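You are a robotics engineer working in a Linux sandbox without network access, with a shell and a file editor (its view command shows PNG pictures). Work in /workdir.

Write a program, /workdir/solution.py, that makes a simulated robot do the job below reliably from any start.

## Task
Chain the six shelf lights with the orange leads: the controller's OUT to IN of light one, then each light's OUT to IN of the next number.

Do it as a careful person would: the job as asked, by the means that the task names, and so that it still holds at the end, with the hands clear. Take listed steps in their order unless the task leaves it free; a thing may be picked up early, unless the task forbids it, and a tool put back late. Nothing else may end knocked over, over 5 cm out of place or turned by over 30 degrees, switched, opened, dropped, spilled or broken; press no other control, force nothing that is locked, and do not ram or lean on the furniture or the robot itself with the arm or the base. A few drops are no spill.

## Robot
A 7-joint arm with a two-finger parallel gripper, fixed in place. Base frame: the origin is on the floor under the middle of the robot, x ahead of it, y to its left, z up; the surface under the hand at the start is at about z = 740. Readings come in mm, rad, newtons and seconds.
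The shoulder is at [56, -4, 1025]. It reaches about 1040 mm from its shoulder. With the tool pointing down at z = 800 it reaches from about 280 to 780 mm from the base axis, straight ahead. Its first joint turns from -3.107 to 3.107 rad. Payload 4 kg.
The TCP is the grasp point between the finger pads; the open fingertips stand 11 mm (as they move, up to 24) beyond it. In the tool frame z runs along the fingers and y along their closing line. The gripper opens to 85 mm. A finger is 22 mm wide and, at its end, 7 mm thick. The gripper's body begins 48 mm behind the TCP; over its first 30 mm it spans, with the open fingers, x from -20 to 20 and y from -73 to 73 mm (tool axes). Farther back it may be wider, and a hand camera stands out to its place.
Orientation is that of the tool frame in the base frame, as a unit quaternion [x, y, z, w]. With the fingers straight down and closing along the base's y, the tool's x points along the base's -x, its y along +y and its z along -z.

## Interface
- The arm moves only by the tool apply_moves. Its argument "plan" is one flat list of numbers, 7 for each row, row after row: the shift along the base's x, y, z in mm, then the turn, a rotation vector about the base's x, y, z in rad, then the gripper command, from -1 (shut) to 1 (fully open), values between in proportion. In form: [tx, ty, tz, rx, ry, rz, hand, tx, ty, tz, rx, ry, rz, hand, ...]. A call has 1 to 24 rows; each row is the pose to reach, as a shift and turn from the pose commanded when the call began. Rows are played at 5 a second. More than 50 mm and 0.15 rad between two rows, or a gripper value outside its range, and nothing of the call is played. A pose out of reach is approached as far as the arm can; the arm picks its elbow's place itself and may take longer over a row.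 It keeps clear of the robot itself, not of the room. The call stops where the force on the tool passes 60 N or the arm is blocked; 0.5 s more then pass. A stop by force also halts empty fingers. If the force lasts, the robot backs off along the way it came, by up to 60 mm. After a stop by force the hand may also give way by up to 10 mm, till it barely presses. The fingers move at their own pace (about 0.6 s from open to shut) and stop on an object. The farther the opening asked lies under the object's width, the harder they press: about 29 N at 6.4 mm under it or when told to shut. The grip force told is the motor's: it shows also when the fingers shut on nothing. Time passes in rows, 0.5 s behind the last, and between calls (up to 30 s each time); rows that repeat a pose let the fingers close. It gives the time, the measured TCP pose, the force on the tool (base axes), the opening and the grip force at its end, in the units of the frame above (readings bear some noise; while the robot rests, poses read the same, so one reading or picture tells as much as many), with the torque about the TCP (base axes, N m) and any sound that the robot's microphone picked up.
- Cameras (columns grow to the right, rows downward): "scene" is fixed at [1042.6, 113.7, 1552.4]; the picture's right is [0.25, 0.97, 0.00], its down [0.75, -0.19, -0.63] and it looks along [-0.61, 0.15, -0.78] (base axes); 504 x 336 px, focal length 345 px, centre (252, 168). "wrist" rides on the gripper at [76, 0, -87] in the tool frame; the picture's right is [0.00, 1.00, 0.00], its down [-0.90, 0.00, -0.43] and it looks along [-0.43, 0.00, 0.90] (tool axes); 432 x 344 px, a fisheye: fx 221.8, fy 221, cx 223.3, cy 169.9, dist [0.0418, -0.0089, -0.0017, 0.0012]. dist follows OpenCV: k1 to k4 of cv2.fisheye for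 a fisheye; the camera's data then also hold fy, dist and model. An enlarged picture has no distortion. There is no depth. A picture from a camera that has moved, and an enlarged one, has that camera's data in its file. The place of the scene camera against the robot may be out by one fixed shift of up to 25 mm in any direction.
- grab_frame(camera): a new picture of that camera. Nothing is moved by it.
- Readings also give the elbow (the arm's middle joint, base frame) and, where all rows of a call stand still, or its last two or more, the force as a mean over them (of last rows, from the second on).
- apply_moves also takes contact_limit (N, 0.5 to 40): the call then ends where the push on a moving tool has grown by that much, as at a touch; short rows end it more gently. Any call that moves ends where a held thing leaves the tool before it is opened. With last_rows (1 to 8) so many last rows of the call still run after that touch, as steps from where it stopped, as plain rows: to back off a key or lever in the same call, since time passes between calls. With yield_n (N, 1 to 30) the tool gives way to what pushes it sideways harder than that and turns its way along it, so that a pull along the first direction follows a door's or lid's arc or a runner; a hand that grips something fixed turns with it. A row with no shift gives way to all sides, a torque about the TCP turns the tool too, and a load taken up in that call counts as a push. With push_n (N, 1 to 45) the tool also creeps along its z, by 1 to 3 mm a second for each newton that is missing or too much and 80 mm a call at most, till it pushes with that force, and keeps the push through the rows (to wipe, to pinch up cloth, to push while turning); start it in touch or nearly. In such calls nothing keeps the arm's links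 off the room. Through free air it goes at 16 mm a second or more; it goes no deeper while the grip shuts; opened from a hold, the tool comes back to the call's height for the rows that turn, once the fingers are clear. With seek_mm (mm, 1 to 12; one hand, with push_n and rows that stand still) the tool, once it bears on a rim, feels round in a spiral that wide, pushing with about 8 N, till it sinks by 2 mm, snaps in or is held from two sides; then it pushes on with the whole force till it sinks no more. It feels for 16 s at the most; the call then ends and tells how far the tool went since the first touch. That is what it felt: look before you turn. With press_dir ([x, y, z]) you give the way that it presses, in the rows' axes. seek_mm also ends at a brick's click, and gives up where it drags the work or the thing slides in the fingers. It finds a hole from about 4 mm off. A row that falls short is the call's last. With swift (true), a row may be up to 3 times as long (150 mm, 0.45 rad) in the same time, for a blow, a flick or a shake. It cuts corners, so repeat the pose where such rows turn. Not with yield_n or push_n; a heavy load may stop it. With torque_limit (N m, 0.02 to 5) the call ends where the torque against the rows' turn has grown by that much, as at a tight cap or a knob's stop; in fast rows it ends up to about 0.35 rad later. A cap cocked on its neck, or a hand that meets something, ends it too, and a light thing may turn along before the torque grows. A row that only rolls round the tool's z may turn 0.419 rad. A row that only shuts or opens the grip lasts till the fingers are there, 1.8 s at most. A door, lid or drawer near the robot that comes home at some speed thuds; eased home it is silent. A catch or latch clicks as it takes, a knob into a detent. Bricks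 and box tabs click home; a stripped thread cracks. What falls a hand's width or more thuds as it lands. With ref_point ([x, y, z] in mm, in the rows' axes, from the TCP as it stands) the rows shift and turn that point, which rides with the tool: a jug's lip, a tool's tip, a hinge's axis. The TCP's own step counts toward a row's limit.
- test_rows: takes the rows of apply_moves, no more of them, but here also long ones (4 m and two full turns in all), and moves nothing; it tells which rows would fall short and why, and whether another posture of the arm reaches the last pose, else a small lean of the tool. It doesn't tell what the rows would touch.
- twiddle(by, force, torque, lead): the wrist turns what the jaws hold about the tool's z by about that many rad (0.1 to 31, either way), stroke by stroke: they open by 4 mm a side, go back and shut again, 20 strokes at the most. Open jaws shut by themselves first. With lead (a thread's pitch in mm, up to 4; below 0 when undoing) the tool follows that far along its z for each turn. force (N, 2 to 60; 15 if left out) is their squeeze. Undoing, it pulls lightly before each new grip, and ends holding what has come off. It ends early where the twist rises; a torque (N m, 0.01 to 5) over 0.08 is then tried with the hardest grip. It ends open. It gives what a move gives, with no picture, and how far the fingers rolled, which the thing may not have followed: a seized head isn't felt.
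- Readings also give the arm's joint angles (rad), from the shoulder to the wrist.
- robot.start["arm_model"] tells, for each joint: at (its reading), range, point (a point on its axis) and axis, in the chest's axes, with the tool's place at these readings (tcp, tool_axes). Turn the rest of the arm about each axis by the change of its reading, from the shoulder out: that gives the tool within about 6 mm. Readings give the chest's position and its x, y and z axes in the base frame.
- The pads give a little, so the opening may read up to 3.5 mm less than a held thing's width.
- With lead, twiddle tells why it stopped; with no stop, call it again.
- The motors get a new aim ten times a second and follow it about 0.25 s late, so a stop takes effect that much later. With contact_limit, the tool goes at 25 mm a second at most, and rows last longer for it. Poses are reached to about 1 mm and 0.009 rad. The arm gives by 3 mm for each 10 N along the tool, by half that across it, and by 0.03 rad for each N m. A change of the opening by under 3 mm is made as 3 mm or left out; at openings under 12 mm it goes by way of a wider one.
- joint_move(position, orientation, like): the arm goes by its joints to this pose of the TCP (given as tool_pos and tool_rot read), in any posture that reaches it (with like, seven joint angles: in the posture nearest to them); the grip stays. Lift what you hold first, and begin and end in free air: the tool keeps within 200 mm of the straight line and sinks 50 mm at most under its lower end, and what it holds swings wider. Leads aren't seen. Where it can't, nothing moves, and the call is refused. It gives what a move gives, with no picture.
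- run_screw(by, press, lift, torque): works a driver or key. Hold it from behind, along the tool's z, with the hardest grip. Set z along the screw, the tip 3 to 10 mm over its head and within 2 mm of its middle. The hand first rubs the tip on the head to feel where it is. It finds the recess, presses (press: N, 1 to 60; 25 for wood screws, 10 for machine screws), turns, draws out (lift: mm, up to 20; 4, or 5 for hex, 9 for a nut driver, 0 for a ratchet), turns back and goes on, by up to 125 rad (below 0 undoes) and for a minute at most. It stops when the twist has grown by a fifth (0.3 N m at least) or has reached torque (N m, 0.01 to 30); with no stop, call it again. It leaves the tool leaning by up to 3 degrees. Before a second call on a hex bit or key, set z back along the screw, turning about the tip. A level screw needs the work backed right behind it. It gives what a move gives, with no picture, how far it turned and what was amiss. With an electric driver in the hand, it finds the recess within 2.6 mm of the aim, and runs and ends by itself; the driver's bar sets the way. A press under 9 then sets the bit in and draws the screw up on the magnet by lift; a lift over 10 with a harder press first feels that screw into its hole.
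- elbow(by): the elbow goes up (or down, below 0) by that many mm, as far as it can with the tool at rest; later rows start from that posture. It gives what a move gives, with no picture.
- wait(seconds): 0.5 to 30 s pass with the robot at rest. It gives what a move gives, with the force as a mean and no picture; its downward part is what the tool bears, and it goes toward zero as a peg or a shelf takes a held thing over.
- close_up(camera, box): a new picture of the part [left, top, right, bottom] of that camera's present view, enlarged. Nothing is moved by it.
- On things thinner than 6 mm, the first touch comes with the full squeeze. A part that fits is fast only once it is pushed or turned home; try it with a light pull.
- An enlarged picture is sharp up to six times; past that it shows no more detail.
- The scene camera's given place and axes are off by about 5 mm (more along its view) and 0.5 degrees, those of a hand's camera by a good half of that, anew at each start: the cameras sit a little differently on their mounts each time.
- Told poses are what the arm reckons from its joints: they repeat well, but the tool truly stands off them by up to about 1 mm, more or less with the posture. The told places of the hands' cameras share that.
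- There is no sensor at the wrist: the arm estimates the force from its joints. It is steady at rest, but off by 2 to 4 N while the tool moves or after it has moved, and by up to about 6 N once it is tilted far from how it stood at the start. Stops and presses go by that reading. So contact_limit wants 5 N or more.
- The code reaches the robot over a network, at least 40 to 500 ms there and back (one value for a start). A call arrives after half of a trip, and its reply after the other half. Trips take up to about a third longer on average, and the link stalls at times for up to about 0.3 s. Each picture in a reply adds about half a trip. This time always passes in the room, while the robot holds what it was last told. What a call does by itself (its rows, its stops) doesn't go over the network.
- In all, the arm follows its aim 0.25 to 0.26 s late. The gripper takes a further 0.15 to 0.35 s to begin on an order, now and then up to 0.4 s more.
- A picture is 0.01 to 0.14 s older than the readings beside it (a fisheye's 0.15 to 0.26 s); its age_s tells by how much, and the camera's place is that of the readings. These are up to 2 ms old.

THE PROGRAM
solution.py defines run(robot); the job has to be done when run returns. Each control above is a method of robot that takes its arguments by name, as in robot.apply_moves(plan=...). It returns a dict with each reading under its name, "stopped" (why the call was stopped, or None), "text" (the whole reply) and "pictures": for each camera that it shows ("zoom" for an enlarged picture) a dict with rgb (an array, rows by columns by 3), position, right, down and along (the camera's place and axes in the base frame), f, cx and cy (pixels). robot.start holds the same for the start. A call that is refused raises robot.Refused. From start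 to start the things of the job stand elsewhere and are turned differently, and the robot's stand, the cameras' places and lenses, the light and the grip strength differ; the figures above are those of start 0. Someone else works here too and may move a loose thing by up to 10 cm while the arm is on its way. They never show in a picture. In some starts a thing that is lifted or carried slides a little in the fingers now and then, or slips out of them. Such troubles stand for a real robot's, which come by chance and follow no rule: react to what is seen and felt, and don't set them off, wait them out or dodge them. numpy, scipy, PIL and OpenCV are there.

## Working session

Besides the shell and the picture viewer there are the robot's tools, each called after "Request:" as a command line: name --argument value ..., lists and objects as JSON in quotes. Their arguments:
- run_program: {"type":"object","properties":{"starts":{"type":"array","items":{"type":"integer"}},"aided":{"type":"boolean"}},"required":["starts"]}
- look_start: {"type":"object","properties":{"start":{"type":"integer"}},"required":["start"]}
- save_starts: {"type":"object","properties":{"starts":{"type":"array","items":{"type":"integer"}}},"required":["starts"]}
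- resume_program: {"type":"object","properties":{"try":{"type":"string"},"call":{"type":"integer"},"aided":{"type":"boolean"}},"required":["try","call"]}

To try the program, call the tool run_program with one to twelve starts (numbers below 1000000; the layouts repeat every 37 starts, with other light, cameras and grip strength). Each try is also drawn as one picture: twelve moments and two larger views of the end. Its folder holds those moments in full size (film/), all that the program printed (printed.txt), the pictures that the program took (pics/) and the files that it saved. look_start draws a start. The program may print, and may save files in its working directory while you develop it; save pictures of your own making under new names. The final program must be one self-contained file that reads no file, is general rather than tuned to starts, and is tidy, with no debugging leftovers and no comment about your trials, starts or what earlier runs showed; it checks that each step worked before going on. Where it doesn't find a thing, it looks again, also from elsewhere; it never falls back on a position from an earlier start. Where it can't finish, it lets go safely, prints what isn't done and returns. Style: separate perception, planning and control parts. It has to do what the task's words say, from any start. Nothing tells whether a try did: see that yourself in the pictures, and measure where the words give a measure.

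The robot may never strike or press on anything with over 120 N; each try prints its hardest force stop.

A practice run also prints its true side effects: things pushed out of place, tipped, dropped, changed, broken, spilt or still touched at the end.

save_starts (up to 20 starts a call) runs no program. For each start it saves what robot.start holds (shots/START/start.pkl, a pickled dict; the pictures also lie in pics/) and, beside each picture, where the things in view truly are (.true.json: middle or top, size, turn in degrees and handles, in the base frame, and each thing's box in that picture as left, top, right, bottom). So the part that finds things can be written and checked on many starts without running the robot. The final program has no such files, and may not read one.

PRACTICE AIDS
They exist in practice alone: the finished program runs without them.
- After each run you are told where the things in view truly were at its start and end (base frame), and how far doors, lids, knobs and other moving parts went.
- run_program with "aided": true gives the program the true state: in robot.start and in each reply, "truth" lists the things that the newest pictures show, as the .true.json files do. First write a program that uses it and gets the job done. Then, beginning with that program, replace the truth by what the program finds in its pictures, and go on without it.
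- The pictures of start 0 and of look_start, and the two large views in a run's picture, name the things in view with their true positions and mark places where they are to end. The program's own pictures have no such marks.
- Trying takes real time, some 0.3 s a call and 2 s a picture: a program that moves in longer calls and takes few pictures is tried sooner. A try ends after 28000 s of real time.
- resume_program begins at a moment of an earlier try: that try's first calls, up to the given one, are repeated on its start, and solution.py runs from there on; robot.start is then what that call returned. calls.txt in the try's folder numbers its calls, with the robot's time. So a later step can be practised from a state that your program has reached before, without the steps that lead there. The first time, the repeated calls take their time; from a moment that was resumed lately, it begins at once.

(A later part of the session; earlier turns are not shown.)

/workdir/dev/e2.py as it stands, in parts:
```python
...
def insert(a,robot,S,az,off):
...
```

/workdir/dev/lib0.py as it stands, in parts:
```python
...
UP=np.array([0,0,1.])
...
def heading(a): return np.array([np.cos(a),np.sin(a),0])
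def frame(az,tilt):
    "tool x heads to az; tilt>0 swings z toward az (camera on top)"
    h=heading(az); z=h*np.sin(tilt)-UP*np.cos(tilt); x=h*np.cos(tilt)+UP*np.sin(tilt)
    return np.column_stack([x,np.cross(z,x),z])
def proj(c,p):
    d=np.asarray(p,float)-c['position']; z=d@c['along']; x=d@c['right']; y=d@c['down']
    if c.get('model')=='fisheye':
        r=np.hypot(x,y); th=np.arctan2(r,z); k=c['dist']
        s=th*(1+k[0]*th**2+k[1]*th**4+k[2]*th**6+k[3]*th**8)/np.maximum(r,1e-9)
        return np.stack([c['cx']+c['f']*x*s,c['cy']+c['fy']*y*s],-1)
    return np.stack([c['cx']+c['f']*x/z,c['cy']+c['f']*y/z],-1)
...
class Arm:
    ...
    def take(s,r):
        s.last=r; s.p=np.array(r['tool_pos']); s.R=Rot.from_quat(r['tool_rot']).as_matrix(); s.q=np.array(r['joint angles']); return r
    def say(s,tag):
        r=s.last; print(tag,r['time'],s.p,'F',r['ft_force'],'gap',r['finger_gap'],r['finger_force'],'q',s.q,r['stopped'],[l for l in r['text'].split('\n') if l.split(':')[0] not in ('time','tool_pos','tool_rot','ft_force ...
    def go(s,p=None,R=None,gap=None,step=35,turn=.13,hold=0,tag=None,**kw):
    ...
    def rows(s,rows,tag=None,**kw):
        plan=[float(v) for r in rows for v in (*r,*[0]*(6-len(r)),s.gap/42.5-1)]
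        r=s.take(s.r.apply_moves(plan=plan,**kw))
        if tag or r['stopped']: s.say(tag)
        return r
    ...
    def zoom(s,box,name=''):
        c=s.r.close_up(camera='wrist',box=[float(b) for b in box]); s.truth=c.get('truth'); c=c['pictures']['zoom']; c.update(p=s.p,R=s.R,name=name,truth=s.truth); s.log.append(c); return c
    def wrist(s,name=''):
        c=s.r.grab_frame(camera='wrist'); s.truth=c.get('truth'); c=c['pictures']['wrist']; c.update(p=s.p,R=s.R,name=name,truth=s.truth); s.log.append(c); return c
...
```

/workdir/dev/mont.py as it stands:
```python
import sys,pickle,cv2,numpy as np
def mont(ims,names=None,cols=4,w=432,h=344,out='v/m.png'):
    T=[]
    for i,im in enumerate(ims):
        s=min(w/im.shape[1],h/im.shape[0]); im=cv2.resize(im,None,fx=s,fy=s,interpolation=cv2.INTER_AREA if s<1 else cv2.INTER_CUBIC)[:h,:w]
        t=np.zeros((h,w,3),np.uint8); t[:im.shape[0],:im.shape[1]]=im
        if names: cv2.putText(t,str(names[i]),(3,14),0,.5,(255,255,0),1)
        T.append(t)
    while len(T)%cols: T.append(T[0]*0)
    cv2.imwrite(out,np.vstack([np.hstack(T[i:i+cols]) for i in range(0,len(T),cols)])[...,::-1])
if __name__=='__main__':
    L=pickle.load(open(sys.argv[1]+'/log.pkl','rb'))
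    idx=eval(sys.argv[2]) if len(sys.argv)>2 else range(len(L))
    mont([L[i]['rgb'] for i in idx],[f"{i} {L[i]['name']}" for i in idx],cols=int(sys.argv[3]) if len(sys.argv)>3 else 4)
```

Request:
run_program --starts '[3,5,8]' --aided true

```text
start 3: the program ran to its end; ended at 94 s after 58 calls; force stops 0; side effects: none; picture: runs/007_start3/film.png
truly, at the start (base frame, mm): orange lead middle [343.0, 497.0, 744.0]; orange plug middle [238.0, 397.0, 746.0], turned -47.0 degrees; orange plug middle [449.0, 596.0, 746.0], turned -47.0 degrees; orange lead middle [497.0, 154.0, 744.0]; orange plug middle [585.0, 39.0, 746.0], turned 39.0 degrees; orange plug middle [428.0, 280.0, 746.0], turned 22.0 degrees; orange lead middle [441.0, 221.0, 744.0]; orange plug middle [547.0, 122.0, 746.0], turned 45.0 degrees; orange plug middle [340.0, 324.0, 746.0], turned 39.0 degrees; orange lead middle [519.0, 225.0, 744.0]; orange plug middle [623.0, 125.0, 746.0], turned 46.0 degrees; orange plug middle [414.0, 325.0, 746.0], turned 46.0 degrees; orange lead middle [851.0, 202.0, 744.0]; orange plug middle [725.0, 130.0, 746.0], turned -60.0 degrees; orange plug middle [975.0, 277.0, 746.0], turned -58.0 degrees; orange lead middle [772.0, 81.0, 744.0]
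truly, at the end (base frame, mm): orange lead middle [345.0, 495.0, 744.0]; orange plug middle [450.0, 595.0, 746.0], turned -47.0 degrees; orange lead middle [497.0, 154.0, 744.0]; orange plug middle [585.0, 39.0, 746.0], turned 39.0 degrees; orange plug middle [428.0, 280.0, 746.0], turned 22.0 degrees; orange lead middle [441.0, 221.0, 744.0]; orange plug middle [547.0, 122.0, 746.0], turned 45.0 degrees; orange lead middle [519.0, 225.0, 744.0]; orange plug middle [623.0, 125.0, 746.0], turned 46.0 degrees; orange plug middle [414.0, 325.0, 746.0], turned 46.0 degrees; orange lead middle [851.0, 202.0, 744.0]; orange plug middle [725.0, 130.0, 746.0], turned -60.0 degrees; orange plug middle [975.0, 277.0, 746.0], turned -58.0 degrees; orange lead middle [772.0, 81.0, 744.0]; orange plug middle [702.0, -46.0, 746.0], turned -30.0 degrees; orange plug middle [844.0, 206.0, 748.0], turned -31.0 degrees
jm 7.6 [448.7 595.8 895.2] F [1.7, -0.3, -0.4] gap 27.5 0.1 q [ 0.79  0.84 -0.51  1.3   0.83  0.72 -0.85] None []
at 13.8 [437.3 585.9 764.2] F [2.2, -0.5, 1.9] gap 27.5 0.1 q [ 1.8   1.41  1.13  1.83  0.47 -0.64 -1.59] None []
{'name': 'orange plug', 'centre': [449.0, 596.0, 746.0], 'size': [12.0, 12.0, 44.0], 'yaw': -47.0, 'tilt': 90, 'foot_top_z': [740.0, 752.0]}
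at 37.1 [438.4 586.7 767. ] F [0.2, -0.4, 2.0] gap 27.9 0.0 q [ 1.55  1.09  0.79  1.66  1.17 -0.35 -1.85] None []
{'name': 'orange plug', 'centre': [449.0, 596.0, 746.0], 'size': [12.0, 12.0, 44.0], 'yaw': -47.0, 'tilt': 90, 'foot_top_z': [740.0, 752.0]}
at 57.0 [436.2 584.5 765.3] F [1.1, -1.0, -0.5] gap 27.9 0.1 q [ 1.72  1.27  1.04  1.77  0.75 -0.55 -1.69] None []
{'name': 'orange plug', 'centre': [450.0, 596.0, 746.0], 'size': [12.0, 12.0, 44.0], 'yaw': -47.0, 'tilt': 90, 'foot_top_z': [740.0, 752.0]}
at 77.4 [440.  585.9 762.5] F [0.5, -0.9, 3.4] gap 27.9 0.1 q [ 1.84  1.52  1.22  1.85  0.38 -0.71 -1.66] None []
{'name': 'orange plug', 'centre': [450.0, 595.0, 746.0], 'size': [12.0, 12.0, 44.0], 'yaw': -47.0, 'tilt': 90, 'foot_top_z': [740.0, 752.0]}

start 5: the program ran to its end; ended at 89 s after 58 calls; force stops 0; side effects: none; picture: runs/007_start5/film.png
truly, at the start (base frame, mm): orange lead middle [244.0, 545.0, 744.0]; orange plug middle [120.0, 471.0, 746.0], turned -59.0 degrees; orange plug middle [369.0, 619.0, 746.0], turned -59.0 degrees; orange lead middle [327.0, 253.0, 744.0]; orange plug middle [429.0, 151.0, 746.0], turned 45.0 degrees; orange plug middle [225.0, 355.0, 746.0], turned 45.0 degrees; orange lead middle [354.0, 275.0, 744.0]; orange plug middle [458.0, 174.0, 746.0], turned 46.0 degrees; orange plug middle [251.0, 376.0, 746.0], turned 46.0 degrees; orange lead middle [378.0, 310.0, 744.0]; orange plug middle [481.0, 207.0, 746.0], turned 45.0 degrees; orange plug middle [276.0, 412.0, 746.0], turned 45.0 degrees; orange lead middle [606.0, 165.0, 744.0]; orange plug middle [495.0, 72.0, 746.0], turned -50.0 degrees; orange plug middle [718.0, 258.0, 746.0], turned -50.0 degrees; orange lead middle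 [762.0, 228.0, 744.0]
truly, at the end (base frame, mm): orange lead middle [246.0, 547.0, 744.0]; orange plug middle [120.0, 475.0, 746.0], turned -60.0 degrees; orange plug middle [371.0, 619.0, 746.0], turned -59.0 degrees; orange lead middle [327.0, 253.0, 744.0]; orange plug middle [429.0, 151.0, 746.0], turned 45.0 degrees; orange plug middle [225.0, 355.0, 746.0], turned 45.0 degrees; orange lead middle [354.0, 275.0, 744.0]; orange plug middle [458.0, 174.0, 746.0], turned 46.0 degrees; orange lead middle [378.0, 310.0, 744.0]; orange plug middle [481.0, 207.0, 746.0], turned 45.0 degrees; orange plug middle [276.0, 412.0, 746.0], turned 45.0 degrees; orange lead middle [606.0, 165.0, 744.0]; orange plug middle [495.0, 72.0, 746.0], turned -50.0 degrees; orange plug middle [718.0, 258.0, 746.0], turned -50.0 degrees; orange lead middle [762.0, 228.0, 744.0]; orange plug middle [710.0, 93.0, 746.0], turned -21.0 degrees
jm 11.6 [368.7 619.3 895.7] F [0.3, 0.8, -0.2] gap 28.1 0.0 q [ 1.58  0.85  0.65  1.31 -0.26  0.69 -0.52] None []
at 20.1 [355.4 610.8 764.1] F [-0.6, -0.1, -0.2] gap 28.1 0.1 q [ 0.94  1.26 -0.79  1.67  2.2   1.31 -2.33] None []
{'name': 'orange plug', 'centre': [369.0, 619.0, 746.0], 'size': [12.0, 12.0, 44.0], 'yaw': -59.0, 'tilt': 90, 'foot_top_z': [740.0, 752.0]}
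at 38.7 [356.7 611.2 766.7] F [-0.2, 2.5, -0.2] gap 27.7 0.0 q [ 0.86  1.19 -0.87  1.55  1.88  1.1  -2.  ] None []
{'name': 'orange plug', 'centre': [370.0, 619.0, 746.0], 'size': [12.0, 12.0, 44.0], 'yaw': -59.0, 'tilt': 90, 'foot_top_z': [740.0, 752.0]}
at 56.5 [354.7 609.5 765.4] F [0.3, -0.2, 0.7] gap 27.7 0.0 q [ 0.93  1.19 -0.78  1.63  2.04  1.16 -2.22] None []
{'name': 'orange plug', 'centre': [370.0, 619.0, 746.0], 'size': [12.0, 12.0, 44.0], 'yaw': -59.0, 'tilt': 90, 'foot_top_z': [740.0, 752.0]}
at 74.4 [358.2 611.9 762.1] F [1.0, -0.9, 1.7] gap 27.7 0.1 q [ 1.03  1.24 -0.64  1.69  2.23  1.28 -2.47] None []
{'name': 'orange plug', 'centre': [371.0, 619.0, 746.0], 'size': [12.0, 12.0, 44.0], 'yaw': -59.0, 'tilt': 90, 'foot_top_z': [740.0, 752.0]}

start 8: the program ran to its end; ended at 107 s after 58 calls; force stops 0; side effects: none; picture: runs/007_start8/film.png
truly, at the start (base frame, mm): orange lead middle [362.0, 486.0, 744.0]; orange plug middle [264.0, 379.0, 746.0], turned -43.0 degrees; orange plug middle [460.0, 592.0, 746.0], turned -43.0 degrees; orange lead middle [492.0, 166.0, 744.0]; orange plug middle [586.0, 56.0, 746.0], turned 40.0 degrees; orange plug middle [399.0, 276.0, 746.0], turned 40.0 degrees; orange lead middle [442.0, 228.0, 744.0]; orange plug middle [548.0, 130.0, 746.0], turned 47.0 degrees; orange plug middle [337.0, 327.0, 746.0], turned 46.0 degrees; orange lead middle [518.0, 214.0, 744.0]; orange plug middle [619.0, 111.0, 746.0], turned 45.0 degrees; orange plug middle [416.0, 317.0, 746.0], turned 45.0 degrees; orange lead middle [779.0, 220.0, 744.0]; orange plug middle [678.0, 117.0, 746.0], turned -44.0 degrees; orange plug middle [880.0, 324.0, 746.0], turned -44.0 degrees; orange lead middle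 [870.0, 167.0, 744.0]
truly, at the end (base frame, mm): orange lead middle [362.0, 488.0, 744.0]; orange plug middle [261.0, 384.0, 746.0], turned -44.0 degrees; orange plug middle [462.0, 592.0, 746.0], turned -43.0 degrees; orange lead middle [779.0, 220.0, 744.0]; orange plug middle [678.0, 117.0, 746.0], turned -44.0 degrees; orange plug middle [880.0, 324.0, 746.0], turned -44.0 degrees; orange lead middle [870.0, 167.0, 744.0]; orange plug middle [784.0, 50.0, 746.0], turned -36.0 degrees; orange plug middle [956.0, 283.0, 746.0], turned -36.0 degrees; shelf light board middle [615.0, 389.0, 761.0], turned -42.0 degrees
jm 8.4 [460.  592.1 896. ] F [-0.9, -0.8, -0.6] gap 28.1 0.2 q [ 1.47  0.92  0.92  1.34 -0.96  0.77  0.45] None []
at 14.9 [449.1 580.1 764.2] F [1.1, -1.0, -0.3] gap 28.1 0.1 q [ 1.69  1.33  1.02  1.85 -2.73  0.72  1.8 ] None []
{'name': 'orange plug', 'centre': [461.0, 593.0, 746.0], 'size': [12.0, 12.0, 44.0], 'yaw': -43.0, 'tilt': 90, 'foot_top_z': [740.0, 752.0]}
at 40.4 [450.6 582.4 766.5] F [-1.3, -3.2, -1.2] gap 28.1 0.0 q [ 1.42  1.03  0.62  1.66 -2.11  0.29  1.61] None []
{'name': 'orange plug', 'centre': [462.0, 594.0, 746.0], 'size': [12.0, 12.0, 44.0], 'yaw': -43.0, 'tilt': 90, 'foot_top_z': [740.0, 752.0]}
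at 63.4 [449.4 580.7 765.3] F [-1.2, -1.2, -2.1] gap 28.1 0.0 q [ 1.62  1.2   0.94  1.78 -2.47  0.57  1.7 ] None []
{'name': 'orange plug', 'centre': [462.0, 593.0, 746.0], 'size': [12.0, 12.0, 44.0], 'yaw': -43.0, 'tilt': 90, 'foot_top_z': [740.0, 752.0]}
at 88.2 [451.8 582.6 762.8] F [0.4, -2.0, -1.1] gap 28.1 0.0 q [ 1.75  1.46  1.13  1.86 -2.82  0.81  1.69] None []
{'name': 'orange plug', 'centre': [462.0, 592.0, 746.0], 'size': [12.0, 12.0, 44.0], 'yaw': -43.0, 'tilt': 90, 'foot_top_z': [740.0, 752.0]}
```

```bash
cd /workdir; python3 -c "
import sys;sys.path.insert(0,'dev')
from mont import *
I=[];N=[]
for s in (3,5,8):
    L=pickle.load(open(f'runs/007_start{s}/log.pkl','rb'))
    for i in (0,1,5,2): I.append(L[i]['rgb']);N.append(L[i]['name'])
mont(I,N,4,432,400)
"
```

```text
(no output)
```

View /workdir/v/m.png

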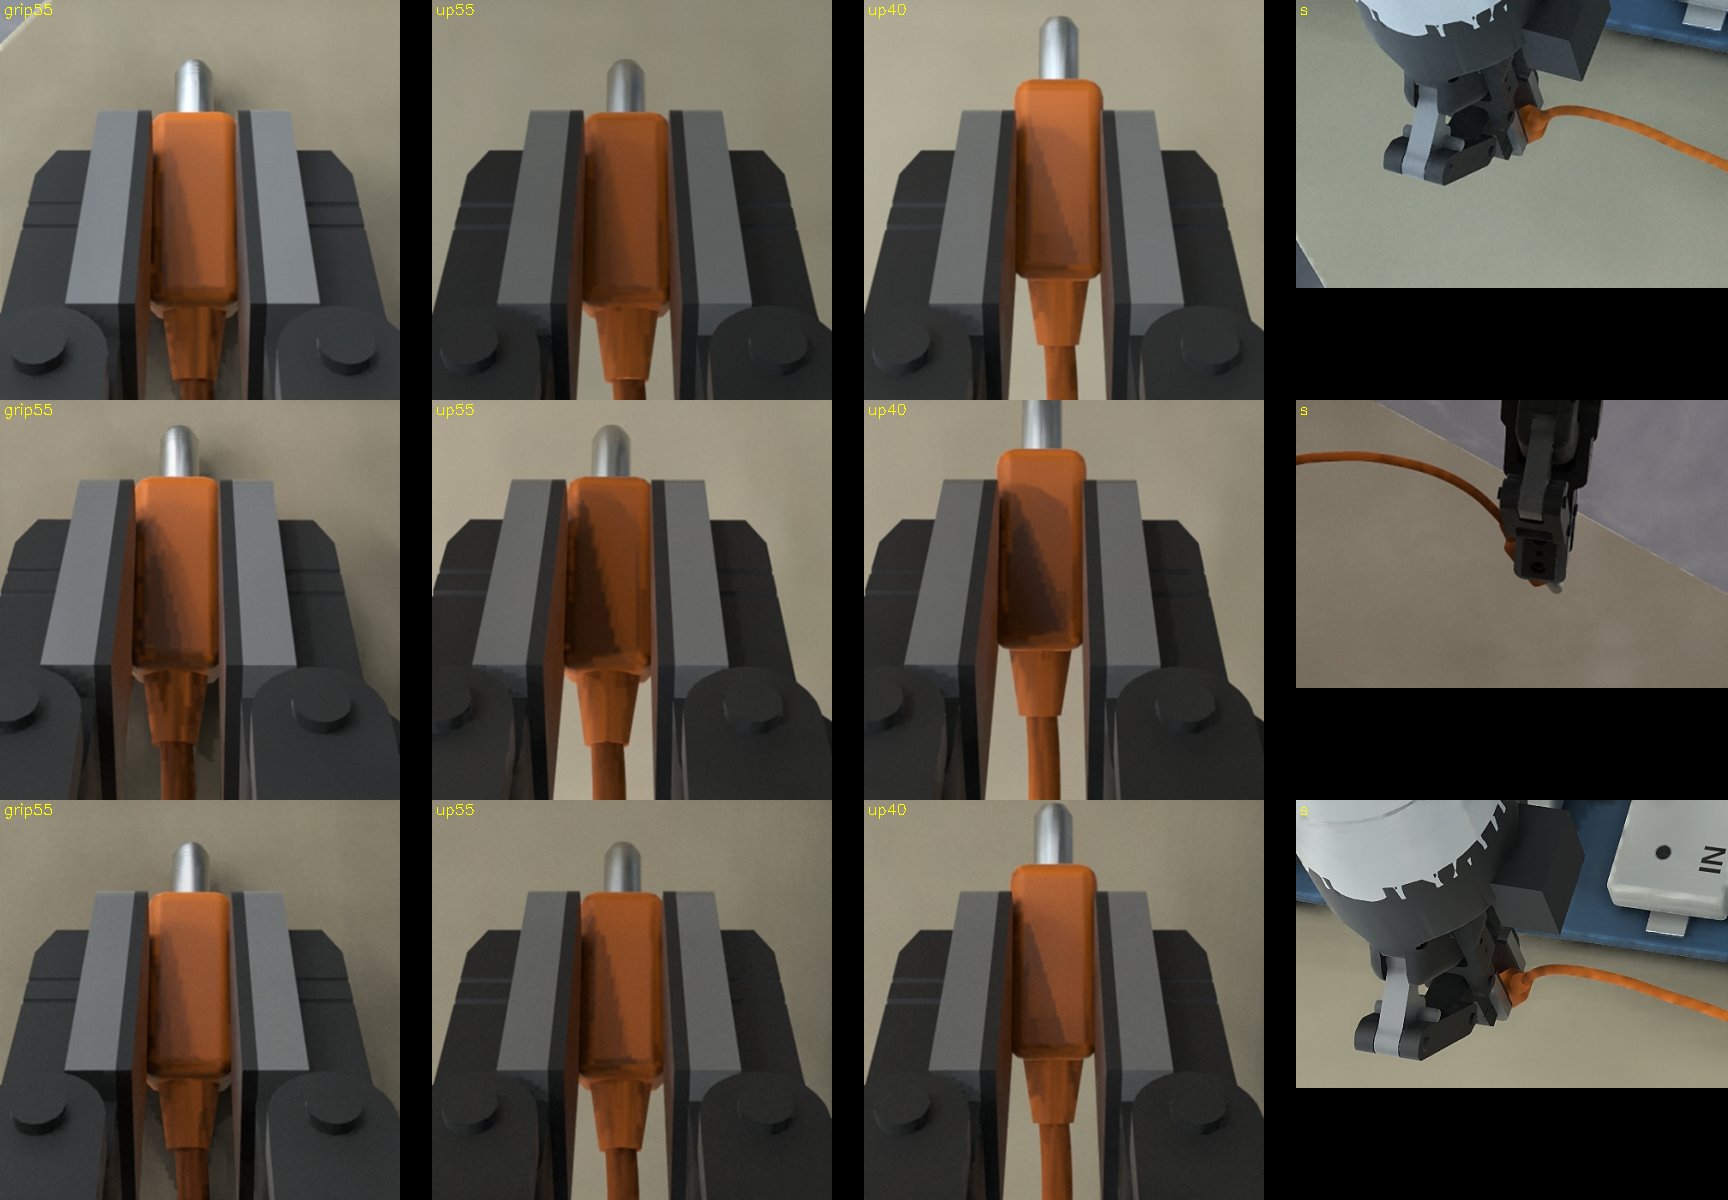

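```bash
cd /workdir; head -12 runs/005_start0/calls.txt | tr '\n' ';'
cat > dev/e5.py <<'E'
def main(a,robot):
    S=np.array([435,373,776.5]); az=np.radians(-47); h=heading(az); y=np.cross(UP,h)
    T=np.radians(55)
    off=a.R.T@(np.array([433.6,371.2,779])-a.p)
    def tr():
        a.wrist(); print('    ',[(x['centre'],x['tilt']) for x in a.truth if 'plug' in x['name'] and np.linalg.norm(x['centre']-S)<50], 'expect',a.p+a.R@(off-22*np.array([np.cos(T),0,np.sin(T)])))
    for dh,dy,ang,mode in ((0,0,0,'seek'),(4,0,0,'seek'),(-6,0,0,'seek'),(0,0,8,'seek'),(0,0,-8,'seek'),(3.5,0,0,'push'),(0,0,16,'seek')):
        print('--',dh,dy,ang,mode)
        R=frame(az,T-np.pi/2+np.radians(ang))
        G=S+h*dh+y*dy-R@off
        a.go(G+UP*3,R,step=5,hold=1); a.go(G+UP*2,R,hold=1); tr()
        if mode=='seek': a.rows([[0,0,0]]*3,tag='seek',push_n=18,seek_mm=8,press_dir=[0,0,-1])
        else: a.rows([[0,0,0]]*10,tag='push',push_n=18,press_dir=[0,0,-1])
        print('    tip',a.p+a.R@off-S, a.last['moment']); tr()
        a.rows([[0,0,3]]*3); a.rows([[0,0,3]]*3); print('   pull',a.last['ft_force'][2],end=' ')
        for i in range(5): a.rows([[0,0,3]]*3); print(a.last['ft_force'][2],end=' ')
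        print()
        a.go(a.p+UP*10,step=4)
E
cat dev/lib0.py dev/e5.py > solution.py
```

```text
1 1.6 s apply_moves;2 16.6 s joint_move;3 18.2 s apply_moves;4 19.6 s apply_moves;5 21.2 s apply_moves;6 21.3 s close_up;7 23.2 s apply_moves;8 26.5 s apply_moves;9 28.3 s apply_moves;10 29.3 s apply_moves;11 29.4 s close_up;12 29.6 s close_up;
```

Request:
resume_program --try "005_start0" --call 10 --aided true

```text
start 0: the program ran to its end; ended at 184 s after 92 calls; force stops 0; side effects: lc lead4 a is still touched; picture: runs/008_start0/film.png
truly, at the start (base frame, mm): orange lead middle [291.0, 507.0, 744.0]; orange plug middle [199.0, 395.0, 746.0], turned -39.0 degrees; orange plug middle [383.0, 618.0, 746.0], turned -39.0 degrees; orange lead middle [331.0, 235.0, 744.0]; orange plug middle [424.0, 124.0, 746.0], turned 40.0 degrees; orange plug middle [238.0, 346.0, 746.0], turned 40.0 degrees; orange lead middle [367.0, 261.0, 744.0]; orange plug middle [467.0, 157.0, 746.0], turned 44.0 degrees; orange plug middle [267.0, 366.0, 746.0], turned 44.0 degrees; orange lead middle [397.0, 282.0, 744.0]; orange plug middle [496.0, 176.0, 746.0], turned 43.0 degrees; orange plug middle [298.0, 388.0, 746.0], turned 43.0 degrees; orange lead middle [658.0, 202.0, 744.0]; orange plug middle [553.0, 103.0, 746.0], turned -47.0 degrees; orange plug middle [763.0, 302.0, 746.0], turned -47.0 degrees; orange lead middle [780.0, 233.0, 744.0]
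truly, at the end (base frame, mm): orange lead middle [291.0, 507.0, 744.0]; orange plug middle [199.0, 395.0, 746.0], turned -39.0 degrees; orange plug middle [383.0, 618.0, 746.0], turned -39.0 degrees; orange lead middle [331.0, 235.0, 744.0]; orange plug middle [424.0, 124.0, 746.0], turned 40.0 degrees; orange plug middle [238.0, 346.0, 746.0], turned 40.0 degrees; orange lead middle [367.0, 261.0, 744.0]; orange plug middle [467.0, 157.0, 746.0], turned 44.0 degrees; orange plug middle [267.0, 366.0, 746.0], turned 44.0 degrees; orange lead middle [352.0, 433.0, 833.0]; orange plug middle [433.0, 374.0, 821.0], turned 44.0 degrees; orange plug middle [252.0, 441.0, 753.0], turned 82.0 degrees; orange lead middle [658.0, 202.0, 744.0]; orange plug middle [553.0, 103.0, 746.0], turned -47.0 degrees; orange plug middle [763.0, 302.0, 746.0], turned -47.0 degrees; orange lead middle [780.0, 233.0, 744.0]
.7] gap 11.9 28.6 q [ 0.25  0.96 -0.3   1.41 -0.43  1.04 -0.99] stopped in row 3: it sank and bears again, or is held from two sides; the commanded pose is now the measured one ['mean force: [0.01, -0.74, 6.81]', 'the tool went since the first touch: [4.8, -4.7, -10.0]', 'heard: snap', 'stopped in row 3: it sank and bears again, or is held from two sides; the commanded pose is now the measured one']
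    tip [  0.15   0.24 -10.57] [0.02, -0.07, 0.07]
     [([436.0, 373.0, 789.0], 3)] expect [435.6  372.68 787.92]
   pull -11.4 -0.8 -2.3 -2.0 -1.8 -2.2 
-- 0 0 8 seek
     [([433.0, 375.0, 800.0], 7)] expect [432.68 374.45 799.44]
seek 96.9 [445.1 362.4 806.3] F [0.4, -0.4, -1.8] gap 11.9 28.5 q [ 0.35  0.89 -0.23  1.46 -0.38  0.97 -1.08] stopped in row 3: it sank and bears again, or is held from two sides; the commanded pose is now the measured one ['mean force: [-0.71, -1.03, 7.69]', 'the tool went since the first touch: [1.4, -1.8, -6.6]', 'heard: snap', 'stopped in row 3: it sank and bears again, or is held from two sides; the commanded pose is now the measured one']
    tip [  0.99  -0.85 -10.29] [0.01, 0.14, -0.1]
     [([434.0, 374.0, 789.0], 3)] expect [434.36 373.8  788.09]
   pull 0.4 -2.1 -1.9 -2.2 -2.1 -1.9 
-- 0 0 -8 seek
     [([438.0, 371.0, 801.0], 10)] expect [437.65 370.8  800.06]
seek 128.7 [451.7 357.8 806.2] F [-5.7, 2.6, 6.7] gap 11.9 29.0 q [ 0.2   1.06 -0.32  1.29 -0.46  1.19 -0.91] None ['mean force: [0.87, -1.88, 7.21]', 'the tool went since the first touch: [0.7, 1.4, -1.6]']
    tip [-0.46  1.04 -5.33] [0.68, 0.63, -0.04]
     [([438.0, 372.0, 794.0], 10)] expect [437.16 371.5  792.87]
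   pull -4.5 -9.8 -0.2 -0.4 -0.6 -1.8 
-- 3.5 0 0 push
     [([437.0, 371.0, 801.0], 0)] expect [436.65 370.8  800.46]
push 144.0 [449.1 357.8 812.9] F [-3.4, -5.5, 17.6] gap 11.9 28.8 q [ 0.27  0.94 -0.26  1.41 -0.44  1.05 -1.  ] None ['mean force: [-2.94, -5.18, 15.17]']
    tip [ 1.82 -2.12 -1.85] [0.24, 0.36, 0.03]
     [([437.0, 371.0, 798.0], 1)] expect [436.98 370.68 796.65]
   pull 6.9 1.6 -0.8 -0.9 -0.3 -1.0 
-- 0 0 16 seek
     [([430.0, 378.0, 800.0], 16)] expect [430.05 377.75 799.13]
seek 173.9 [440.7 367.1 813.5] F [-1.9, 2.4, 4.9] gap 11.9 28.6 q [ 0.5   0.81 -0.12  1.5  -0.31  0.91 -1.19] None ['mean force: [0.63, -1.42, 7.34]', 'the tool went since the first touch: [1.3, -1.4, -1.2]']
    tip [ 1.38 -0.95 -4.74] [0.37, 0.11, 0.06]
     [([432.0, 377.0, 794.0], 13)] expect [432.18 376.18 792.96]
   pull -4.0 -2.1 -1.6 -2.5 -2.1 -1.4
```

```bash
cd /workdir; d=$(ls -d runs/008*); sed 's/q \[[^]]*\]//' $d/printed.txt
```

```text
-- 0 0 0 seek
     [([435.0, 373.0, 801.0], 1)] expect [435.21 372.6  800.41]
seek 35.2 [447.9 360.2 804.3] F [0.7, -1.1, 1.7] gap 11.9 28.4  stopped in row 3: it sank and bears again, or is held from two sides; the commanded pose is now the measured one ['mean force: [0.58, -2.13, 7.09]', 'the tool went since the first touch: [0.3, -0.5, -5.8]', 'heard: snap', 'stopped in row 3: it sank and bears again, or is held from two sides; the commanded pose is now the measured one']
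    tip [  0.25   0.5  -10.25] [0.06, 0.04, 0.12]
     [([436.0, 373.0, 789.0], 2)] expect [435.59 373.14 788.24]
   pull -9.6 0.7 0.7 -0.7 -0.2 -0.5 
-- 4 0 0 seek
     [([438.0, 371.0, 801.0], 1)] expect [438.04 370.3  800.59]
seek 52.8 [448.6 360.  804.2] F [0.0, -2.9, -2.2] gap 11.9 28.6  stopped in row 3: it sank and bears again, or is held from two sides; the commanded pose is now the measured one ['mean force: [-0.45, -3.35, 6.9]', 'the tool went since the first touch: [-1.6, 2.5, -9.7]', 'heard: snap', 'stopped in row 3: it sank and bears again, or is held from two sides; the commanded pose is now the measured one']
    tip [  0.26   0.13 -10.18] [0.58, 0.43, 0.07]
     [([436.0, 373.0, 789.0], 3)] expect [435.95 372.83 788.31]
   pull -11.8 -0.3 -0.4 -0.6 -1.5 -2.1 
-- -6 0 0 seek
     [([431.0, 378.0, 802.0], 1)] expect [431.03 377.22 801.04]
seek 74.4 [448.  359.6 803.8] F [-0.8, 0.9, -0.7] gap 11.9 28.6  stopped in row 3: it sank and bears again, or is held from two sides; the commanded pose is now the measured one ['mean force: [0.01, -0.74, 6.81]', 'the tool went since the first touch: [4.8, -4.7, -10.0]', 'heard: snap', 'stopped in row 3: it sank and bears again, or is held from two sides; the commanded pose is now the measured one']
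    tip [  0.15   0.24 -10.57] [0.02, -0.07, 0.07]
     [([436.0, 373.0, 789.0], 3)] expect [435.6  372.68 787.92]
   pull -11.4 -0.8 -2.3 -2.0 -1.8 -2.2 
-- 0 0 8 seek
     [([433.0, 375.0, 800.0], 7)] expect [432.68 374.45 799.44]
seek 96.9 [445.1 362.4 806.3] F [0.4, -0.4, -1.8] gap 11.9 28.5  stopped in row 3: it sank and bears again, or is held from two sides; the commanded pose is now the measured one ['mean force: [-0.71, -1.03, 7.69]', 'the tool went since the first touch: [1.4, -1.8, -6.6]', 'heard: snap', 'stopped in row 3: it sank and bears again, or is held from two sides; the commanded pose is now the measured one']
    tip [  0.99  -0.85 -10.29] [0.01, 0.14, -0.1]
     [([434.0, 374.0, 789.0], 3)] expect [434.36 373.8  788.09]
   pull 0.4 -2.1 -1.9 -2.2 -2.1 -1.9 
-- 0 0 -8 seek
     [([438.0, 371.0, 801.0], 10)] expect [437.65 370.8  800.06]
seek 128.7 [451.7 357.8 806.2] F [-5.7, 2.6, 6.7] gap 11.9 29.0  None ['mean force: [0.87, -1.88, 7.21]', 'the tool went since the first touch: [0.7, 1.4, -1.6]']
    tip [-0.46  1.04 -5.33] [0.68, 0.63, -0.04]
     [([438.0, 372.0, 794.0], 10)] expect [437.16 371.5  792.87]
   pull -4.5 -9.8 -0.2 -0.4 -0.6 -1.8 
-- 3.5 0 0 push
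     [([437.0, 371.0, 801.0], 0)] expect [436.65 370.8  800.46]
push 144.0 [449.1 357.8 812.9] F [-3.4, -5.5, 17.6] gap 11.9 28.8  None ['mean force: [-2.94, -5.18, 15.17]']
    tip [ 1.82 -2.12 -1.85] [0.24, 0.36, 0.03]
     [([437.0, 371.0, 798.0], 1)] expect [436.98 370.68 796.65]
   pull 6.9 1.6 -0.8 -0.9 -0.3 -1.0 
-- 0 0 16 seek
     [([430.0, 378.0, 800.0], 16)] expect [430.05 377.75 799.13]
seek 173.9 [440.7 367.1 813.5] F [-1.9, 2.4, 4.9] gap 11.9 28.6  None ['mean force: [0.63, -1.42, 7.34]', 'the tool went since the first touch: [1.3, -1.4, -1.2]']
    tip [ 1.38 -0.95 -4.74] [0.37, 0.11, 0.06]
     [([432.0, 377.0, 794.0], 13)] expect [432.18 376.18 792.96]
   pull -4.0 -2.1 -1.6 -2.5 -2.1 -1.4 
```

```bash
cd /workdir
cat > dev/t2.py <<'E'
exec(open('dev/lib0.py').read())
import sys; sys.path.insert(0,'dev')
from mont import mont
import itertools
def boxl(c,h,Rb=np.eye(3)):
    P=np.array(list(itertools.product([-1,1],repeat=3)))
    return [(c+Rb@(a*h),c+Rb@(b*h)) for a in P for b in P if np.abs(a-b).sum()==2]
Rc=Rot.from_rotvec([0,-np.arcsin(.43),0]).as_matrix()
E=boxl(np.array([76,0,-87])-Rc[:,2]*15,np.array([15,15,15]),Rc)+boxl(np.array([-48,0,-100]),np.array([11.5,21,21]))+boxl(np.array([56,0,-158]),np.array([18,46,17]))
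for z in (-95,-140,-200):
    t=np.linspace(0,2*np.pi,25); P=np.c_[38*np.cos(t),38*np.sin(t),z+0*t]; E+=list(zip(P[:-1],P[1:]))
E+=boxl(np.array([0,46.7,-7.7]),np.array([11,4,18.7]))+boxl(np.array([0,-46.7,-7.7]),np.array([11,4,18.7]))
I=[]
for i in (4,11,8):
    d=pickle.load(open(f'shots/{i}/start.pkl','rb')); c=pickle.load(open(f'runs/003_start{i}/out.pkl','rb'))[1]['pictures']['zoom']
    R=Rot.from_quat(d['tool_rot']).as_matrix(); p=np.array(d['tool_pos'])
    im=(255*(c['rgb']/255.)**.6).astype(np.uint8)
    for a,b in E: cv2.line(im,tuple((proj(c,p+R@a)*16).astype(int)),tuple((proj(c,p+R@b)*16).astype(int)),(255,0,0),1,cv2.LINE_AA,4)
    I.append(im)
# floor orthophotos
for i in (7,4,2):
    c=pickle.load(open(f'shots/{i}/start.pkl','rb'))['pictures']['scene']
    X,Y=np.meshgrid(np.arange(-1200,1320,5.),np.arange(1700,20,-5.))
    u=proj(c,np.stack([X,Y,0*X],-1)).astype(np.float32)
    im=cv2.remap(c['rgb'],u[...,0],u[...,1],cv2.INTER_LINEAR)
    for r in (500,750,1000): cv2.circle(im,(252,340),r//5,(255,0,0))
    I.append(im)
mont(I,None,3,560,373)
E
python3 dev/t2.py
cat > dev/e6.py <<'E'
def main(a,robot):
    for plan in ([0,300,-200,0,0,0,1],[0,300,-200,0,0,0,1,500,300,-200,0,0,0,1,0,300,-200,0,0,0,1],[0,0,0,0,0,1,1,0,0,0,0,0,2,1],[0,0,0,0,0,-2,1,0,0,0,0,0,-4,1],[0,0,0,0,0,-2,1,0,0,0,0,0,2.283,1]):
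        t=time.time(); r=robot.test_rows(plan=plan); print(r,time.time()-t)
    r=robot.apply_moves(plan=[v for i in range(1,13) for v in (0,0,0,0,0,-.4*i,1)]); a.take(r); a.say('roll')
    a.take(robot.elbow(by=200)); a.say('elbow'); print(a.last['elbow'])
    for b in ([0,0,216,205],[10,0,420,205],[120,0,325,205]):
        c=a.zoom(b); print(c['f'],c['cx'],c['cy'],c['rgb'].shape,c['along'])
E
cat dev/lib0.py dev/e6.py > solution.py
```

```text
(no output)
```

View /workdir/v/m.png

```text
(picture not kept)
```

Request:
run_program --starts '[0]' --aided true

```text
start 0: the program ran to its end; ended at 8 s after 10 calls; force stops 0; side effects: none; picture: runs/009_start0/film.png
truly, at the start (base frame, mm): orange lead middle [291.0, 507.0, 744.0]; orange plug middle [199.0, 395.0, 746.0], turned -39.0 degrees; orange plug middle [383.0, 618.0, 746.0], turned -39.0 degrees; orange lead middle [331.0, 235.0, 744.0]; orange plug middle [424.0, 124.0, 746.0], turned 40.0 degrees; orange plug middle [238.0, 346.0, 746.0], turned 40.0 degrees; orange lead middle [367.0, 261.0, 744.0]; orange plug middle [467.0, 157.0, 746.0], turned 44.0 degrees; orange plug middle [267.0, 366.0, 746.0], turned 44.0 degrees; orange lead middle [397.0, 282.0, 744.0]; orange plug middle [496.0, 176.0, 746.0], turned 43.0 degrees; orange plug middle [298.0, 388.0, 746.0], turned 43.0 degrees; orange lead middle [658.0, 202.0, 744.0]; orange plug middle [553.0, 103.0, 746.0], turned -47.0 degrees; orange plug middle [763.0, 302.0, 746.0], turned -47.0 degrees; orange lead middle [780.0, 233.0, 744.0]
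truly, at the end (base frame, mm): orange lead middle [291.0, 507.0, 744.0]; orange plug middle [199.0, 395.0, 746.0], turned -39.0 degrees; orange plug middle [383.0, 618.0, 746.0], turned -39.0 degrees; orange lead middle [331.0, 235.0, 744.0]; orange plug middle [424.0, 124.0, 746.0], turned 40.0 degrees; orange plug middle [238.0, 346.0, 746.0], turned 40.0 degrees; orange lead middle [367.0, 261.0, 744.0]; orange plug middle [467.0, 157.0, 746.0], turned 44.0 degrees; orange plug middle [267.0, 366.0, 746.0], turned 44.0 degrees; orange lead middle [397.0, 282.0, 744.0]; orange plug middle [496.0, 176.0, 746.0], turned 43.0 degrees; orange plug middle [298.0, 388.0, 746.0], turned 43.0 degrees; orange lead middle [658.0, 202.0, 744.0]; orange plug middle [553.0, 103.0, 746.0], turned -47.0 degrees; orange plug middle [763.0, 302.0, 746.0], turned -47.0 degrees; orange lead middle [780.0, 233.0, 744.0]
: [331.0, 235.0, 744.0], 'corners': [[250.0, 331.0, 746.0], [250.0, 331.0, 746.0], [411.0, 139.0, 746.0], [411.0, 139.0, 746.0]], 'top_z': 746.0}, {'name': 'orange plug', 'centre': [424.0, 124.0, 746.0], 'size': [12.0, 12.0, 44.0], 'yaw': 40.0, 'tilt': 90, 'foot_top_z': [740.0, 752.0]}, {'name': 'orange plug', 'centre': [238.0, 346.0, 746.0], 'size': [12.0, 12.0, 44.0], 'yaw': 40.0, 'tilt': 90, 'foot_top_z': [740.0, 752.0]}, {'name': 'orange lead', 'centre': [367.0, 261.0, 744.0], 'corners': [[453.0, 171.0, 746.0], [281.0, 352.0, 746.0], [281.0, 352.0, 746.0], [453.0, 171.0, 746.0]], 'top_z': 746.0}, {'name': 'orange plug', 'centre': [467.0, 157.0, 746.0], 'size': [12.0, 12.0, 44.0], 'yaw': 44.0, 'tilt': 90, 'foot_top_z': [740.0, 752.0]}, {'name': 'orange plug', 'centre': [267.0, 366.0, 746.0], 'size': [12.0, 12.0, 44.0], 'yaw': 44.0, 'tilt': 90, 'foot_top_z': [740.0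, 752.0]}, {'name': 'orange lead', 'centre': [397.0, 282.0, 744.0], 'corners': [[483.0, 191.0, 746.0], [312.0, 373.0, 746.0], [312.0, 373.0, 746.0], [483.0, 191.0, 746.0]], 'top_z': 746.0}, {'name': 'orange plug', 'centre': [496.0, 176.0, 746.0], 'size': [12.0, 12.0, 44.0], 'yaw': 43.0, 'tilt': 90, 'foot_top_z': [740.0, 752.0]}, {'name': 'orange plug', 'centre': [298.0, 388.0, 746.0], 'size': [12.0, 12.0, 44.0], 'yaw': 43.0, 'tilt': 90, 'foot_top_z': [740.0, 752.0]}, {'name': 'orange lead', 'centre': [658.0, 202.0, 744.0], 'corners': [[749.0, 288.0, 746.0], [749.0, 288.0, 746.0], [567.0, 117.0, 746.0], [567.0, 117.0, 746.0]], 'top_z': 746.0}, {'name': 'orange plug', 'centre': [553.0, 103.0, 746.0], 'size': [12.0, 12.0, 44.0], 'yaw': -47.0, 'tilt': 90, 'foot_top_z': [740.0, 752.0]}, {'name': 'orange plug', 'centre': [763.0, 302.0, 746.0], 'size': [12.0, 12.0, 44.0], 'yaw': -47.0, 'tilt': 90, 'foot_top_z': [740.0, 752.0]}, {'name': 'orange lead', 'centre': [780.0, 233.0, 744.0], 'corners': [[824.0, 350.0, 746.0], [824.0, 350.0, 746.0], [737.0, 116.0, 746.0], [737.0, 116.0, 746.0]], 'top_z': 746.0}], 'pictures': {}} 0.4400956630706787
roll 5.1 [ 458.8   18.7 1038.7] F [0.6, -1.7, -0.4] gap 85.3 0.0 q [ 0.99  0.73  1.74  1.65 -0.72  1.62 -0.9 ] None []
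elbow 8.0 [ 458.7   18.6 1039. ] F [2.2, 0.4, -0.5] gap 85.3 0.0 q [ 0.56  0.26  0.67  1.63 -0.17  1.31 -1.51] None ['out of reach, approached as far as the arm can: row 1']
[156.8, 53.1, 1431.0]
181.5 388.9 388.9 (432, 432, 3) [ 0.04  0.43 -0.9 ]
100.7 215.8 215.8 (432, 432, 3) [ 0.04  0.43 -0.9 ]
351.0 217.8 365.7 (432, 432, 3) [ 0.04  0.43 -0.9 ]
```

```bash
cd /workdir; sed "s/'truth': \[.*\], 'pictures'/'pictures'/" runs/009_start0/printed.txt | cut -c1-700
```

```text
{'stopped': None, 'text': 'every row is in reach', 'every row is in reach': '', 'pictures': {}} 0.10273027420043945
{'stopped': None, 'text': 'would fall short: row 2, 3 (row 2: joint 4 at its end (1 is at the shoulder); short by 247.0 mm and 0.0 rad; another posture of the arm reaches the last pose)', 'would fall short': 'row 2, 3 (row 2: joint 4 at its end (1 is at the shoulder); short by 247.0 mm and 0.0 rad; another posture of the arm reaches the last pose)', 'pictures': {}} 0.31389451026916504
{'stopped': None, 'text': 'would fall short: row 2 (row 2: joint 6, 7 at its end (1 is at the shoulder); short by 2.0 mm and 0.89 rad; another posture of the arm reaches the last pose)', 'would fall short': 'row 2 (row 2: joint 6, 7 at its end (1 is at the shoulder); short by 2.0 mm and 0.89 rad; another posture of the arm reaches the last pose)', 'pictures': {}} 0.21674656867980957
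{'stopped': None, 'text': 'every row is in reach', 'every row is in reach': '', 'pictures': {}} 0.11064767837524414
{'stopped': None, 'text': 'would fall short: row 2 (row 2: joint 6, 7 at its end (1 is at the shoulder); short by 1.0 mm and 1.169 rad; another posture of the arm reaches the last pose)', 'would fall short': 'row 2 (row 2: joint 6, 7 at its end (1 is at the shoulder); short by 1.0 mm and 1.169 rad; another posture of the arm reaches the last pose)', 'pictures': {}} 0.4400956630706787
roll 5.1 [ 458.8   18.7 1038.7] F [0.6, -1.7, -0.4] gap 85.3 0.0 q [ 0.99  0.73  1.74  1.65 -0.72  1.62 -0.9 ] None []
elbow 8.0 [ 458.7   18.6 1039. ] F [2.2, 0.4, -0.5] gap 85.3 0.0 q [ 0.56  0.26  0.67  1.63 -0.17  1.31 -1.51] None ['out of reach, approached as far as the arm can: row 1']
[156.8, 53.1, 1431.0]
181.5 388.9 388.9 (432, 432, 3) [ 0.04  0.43 -0.9 ]
100.7 215.8 215.8 (432, 432, 3) [ 0.04  0.43 -0.9 ]
351.0 217.8 365.7 (432, 432, 3) [ 0.04  0.43 -0.9 ]
```

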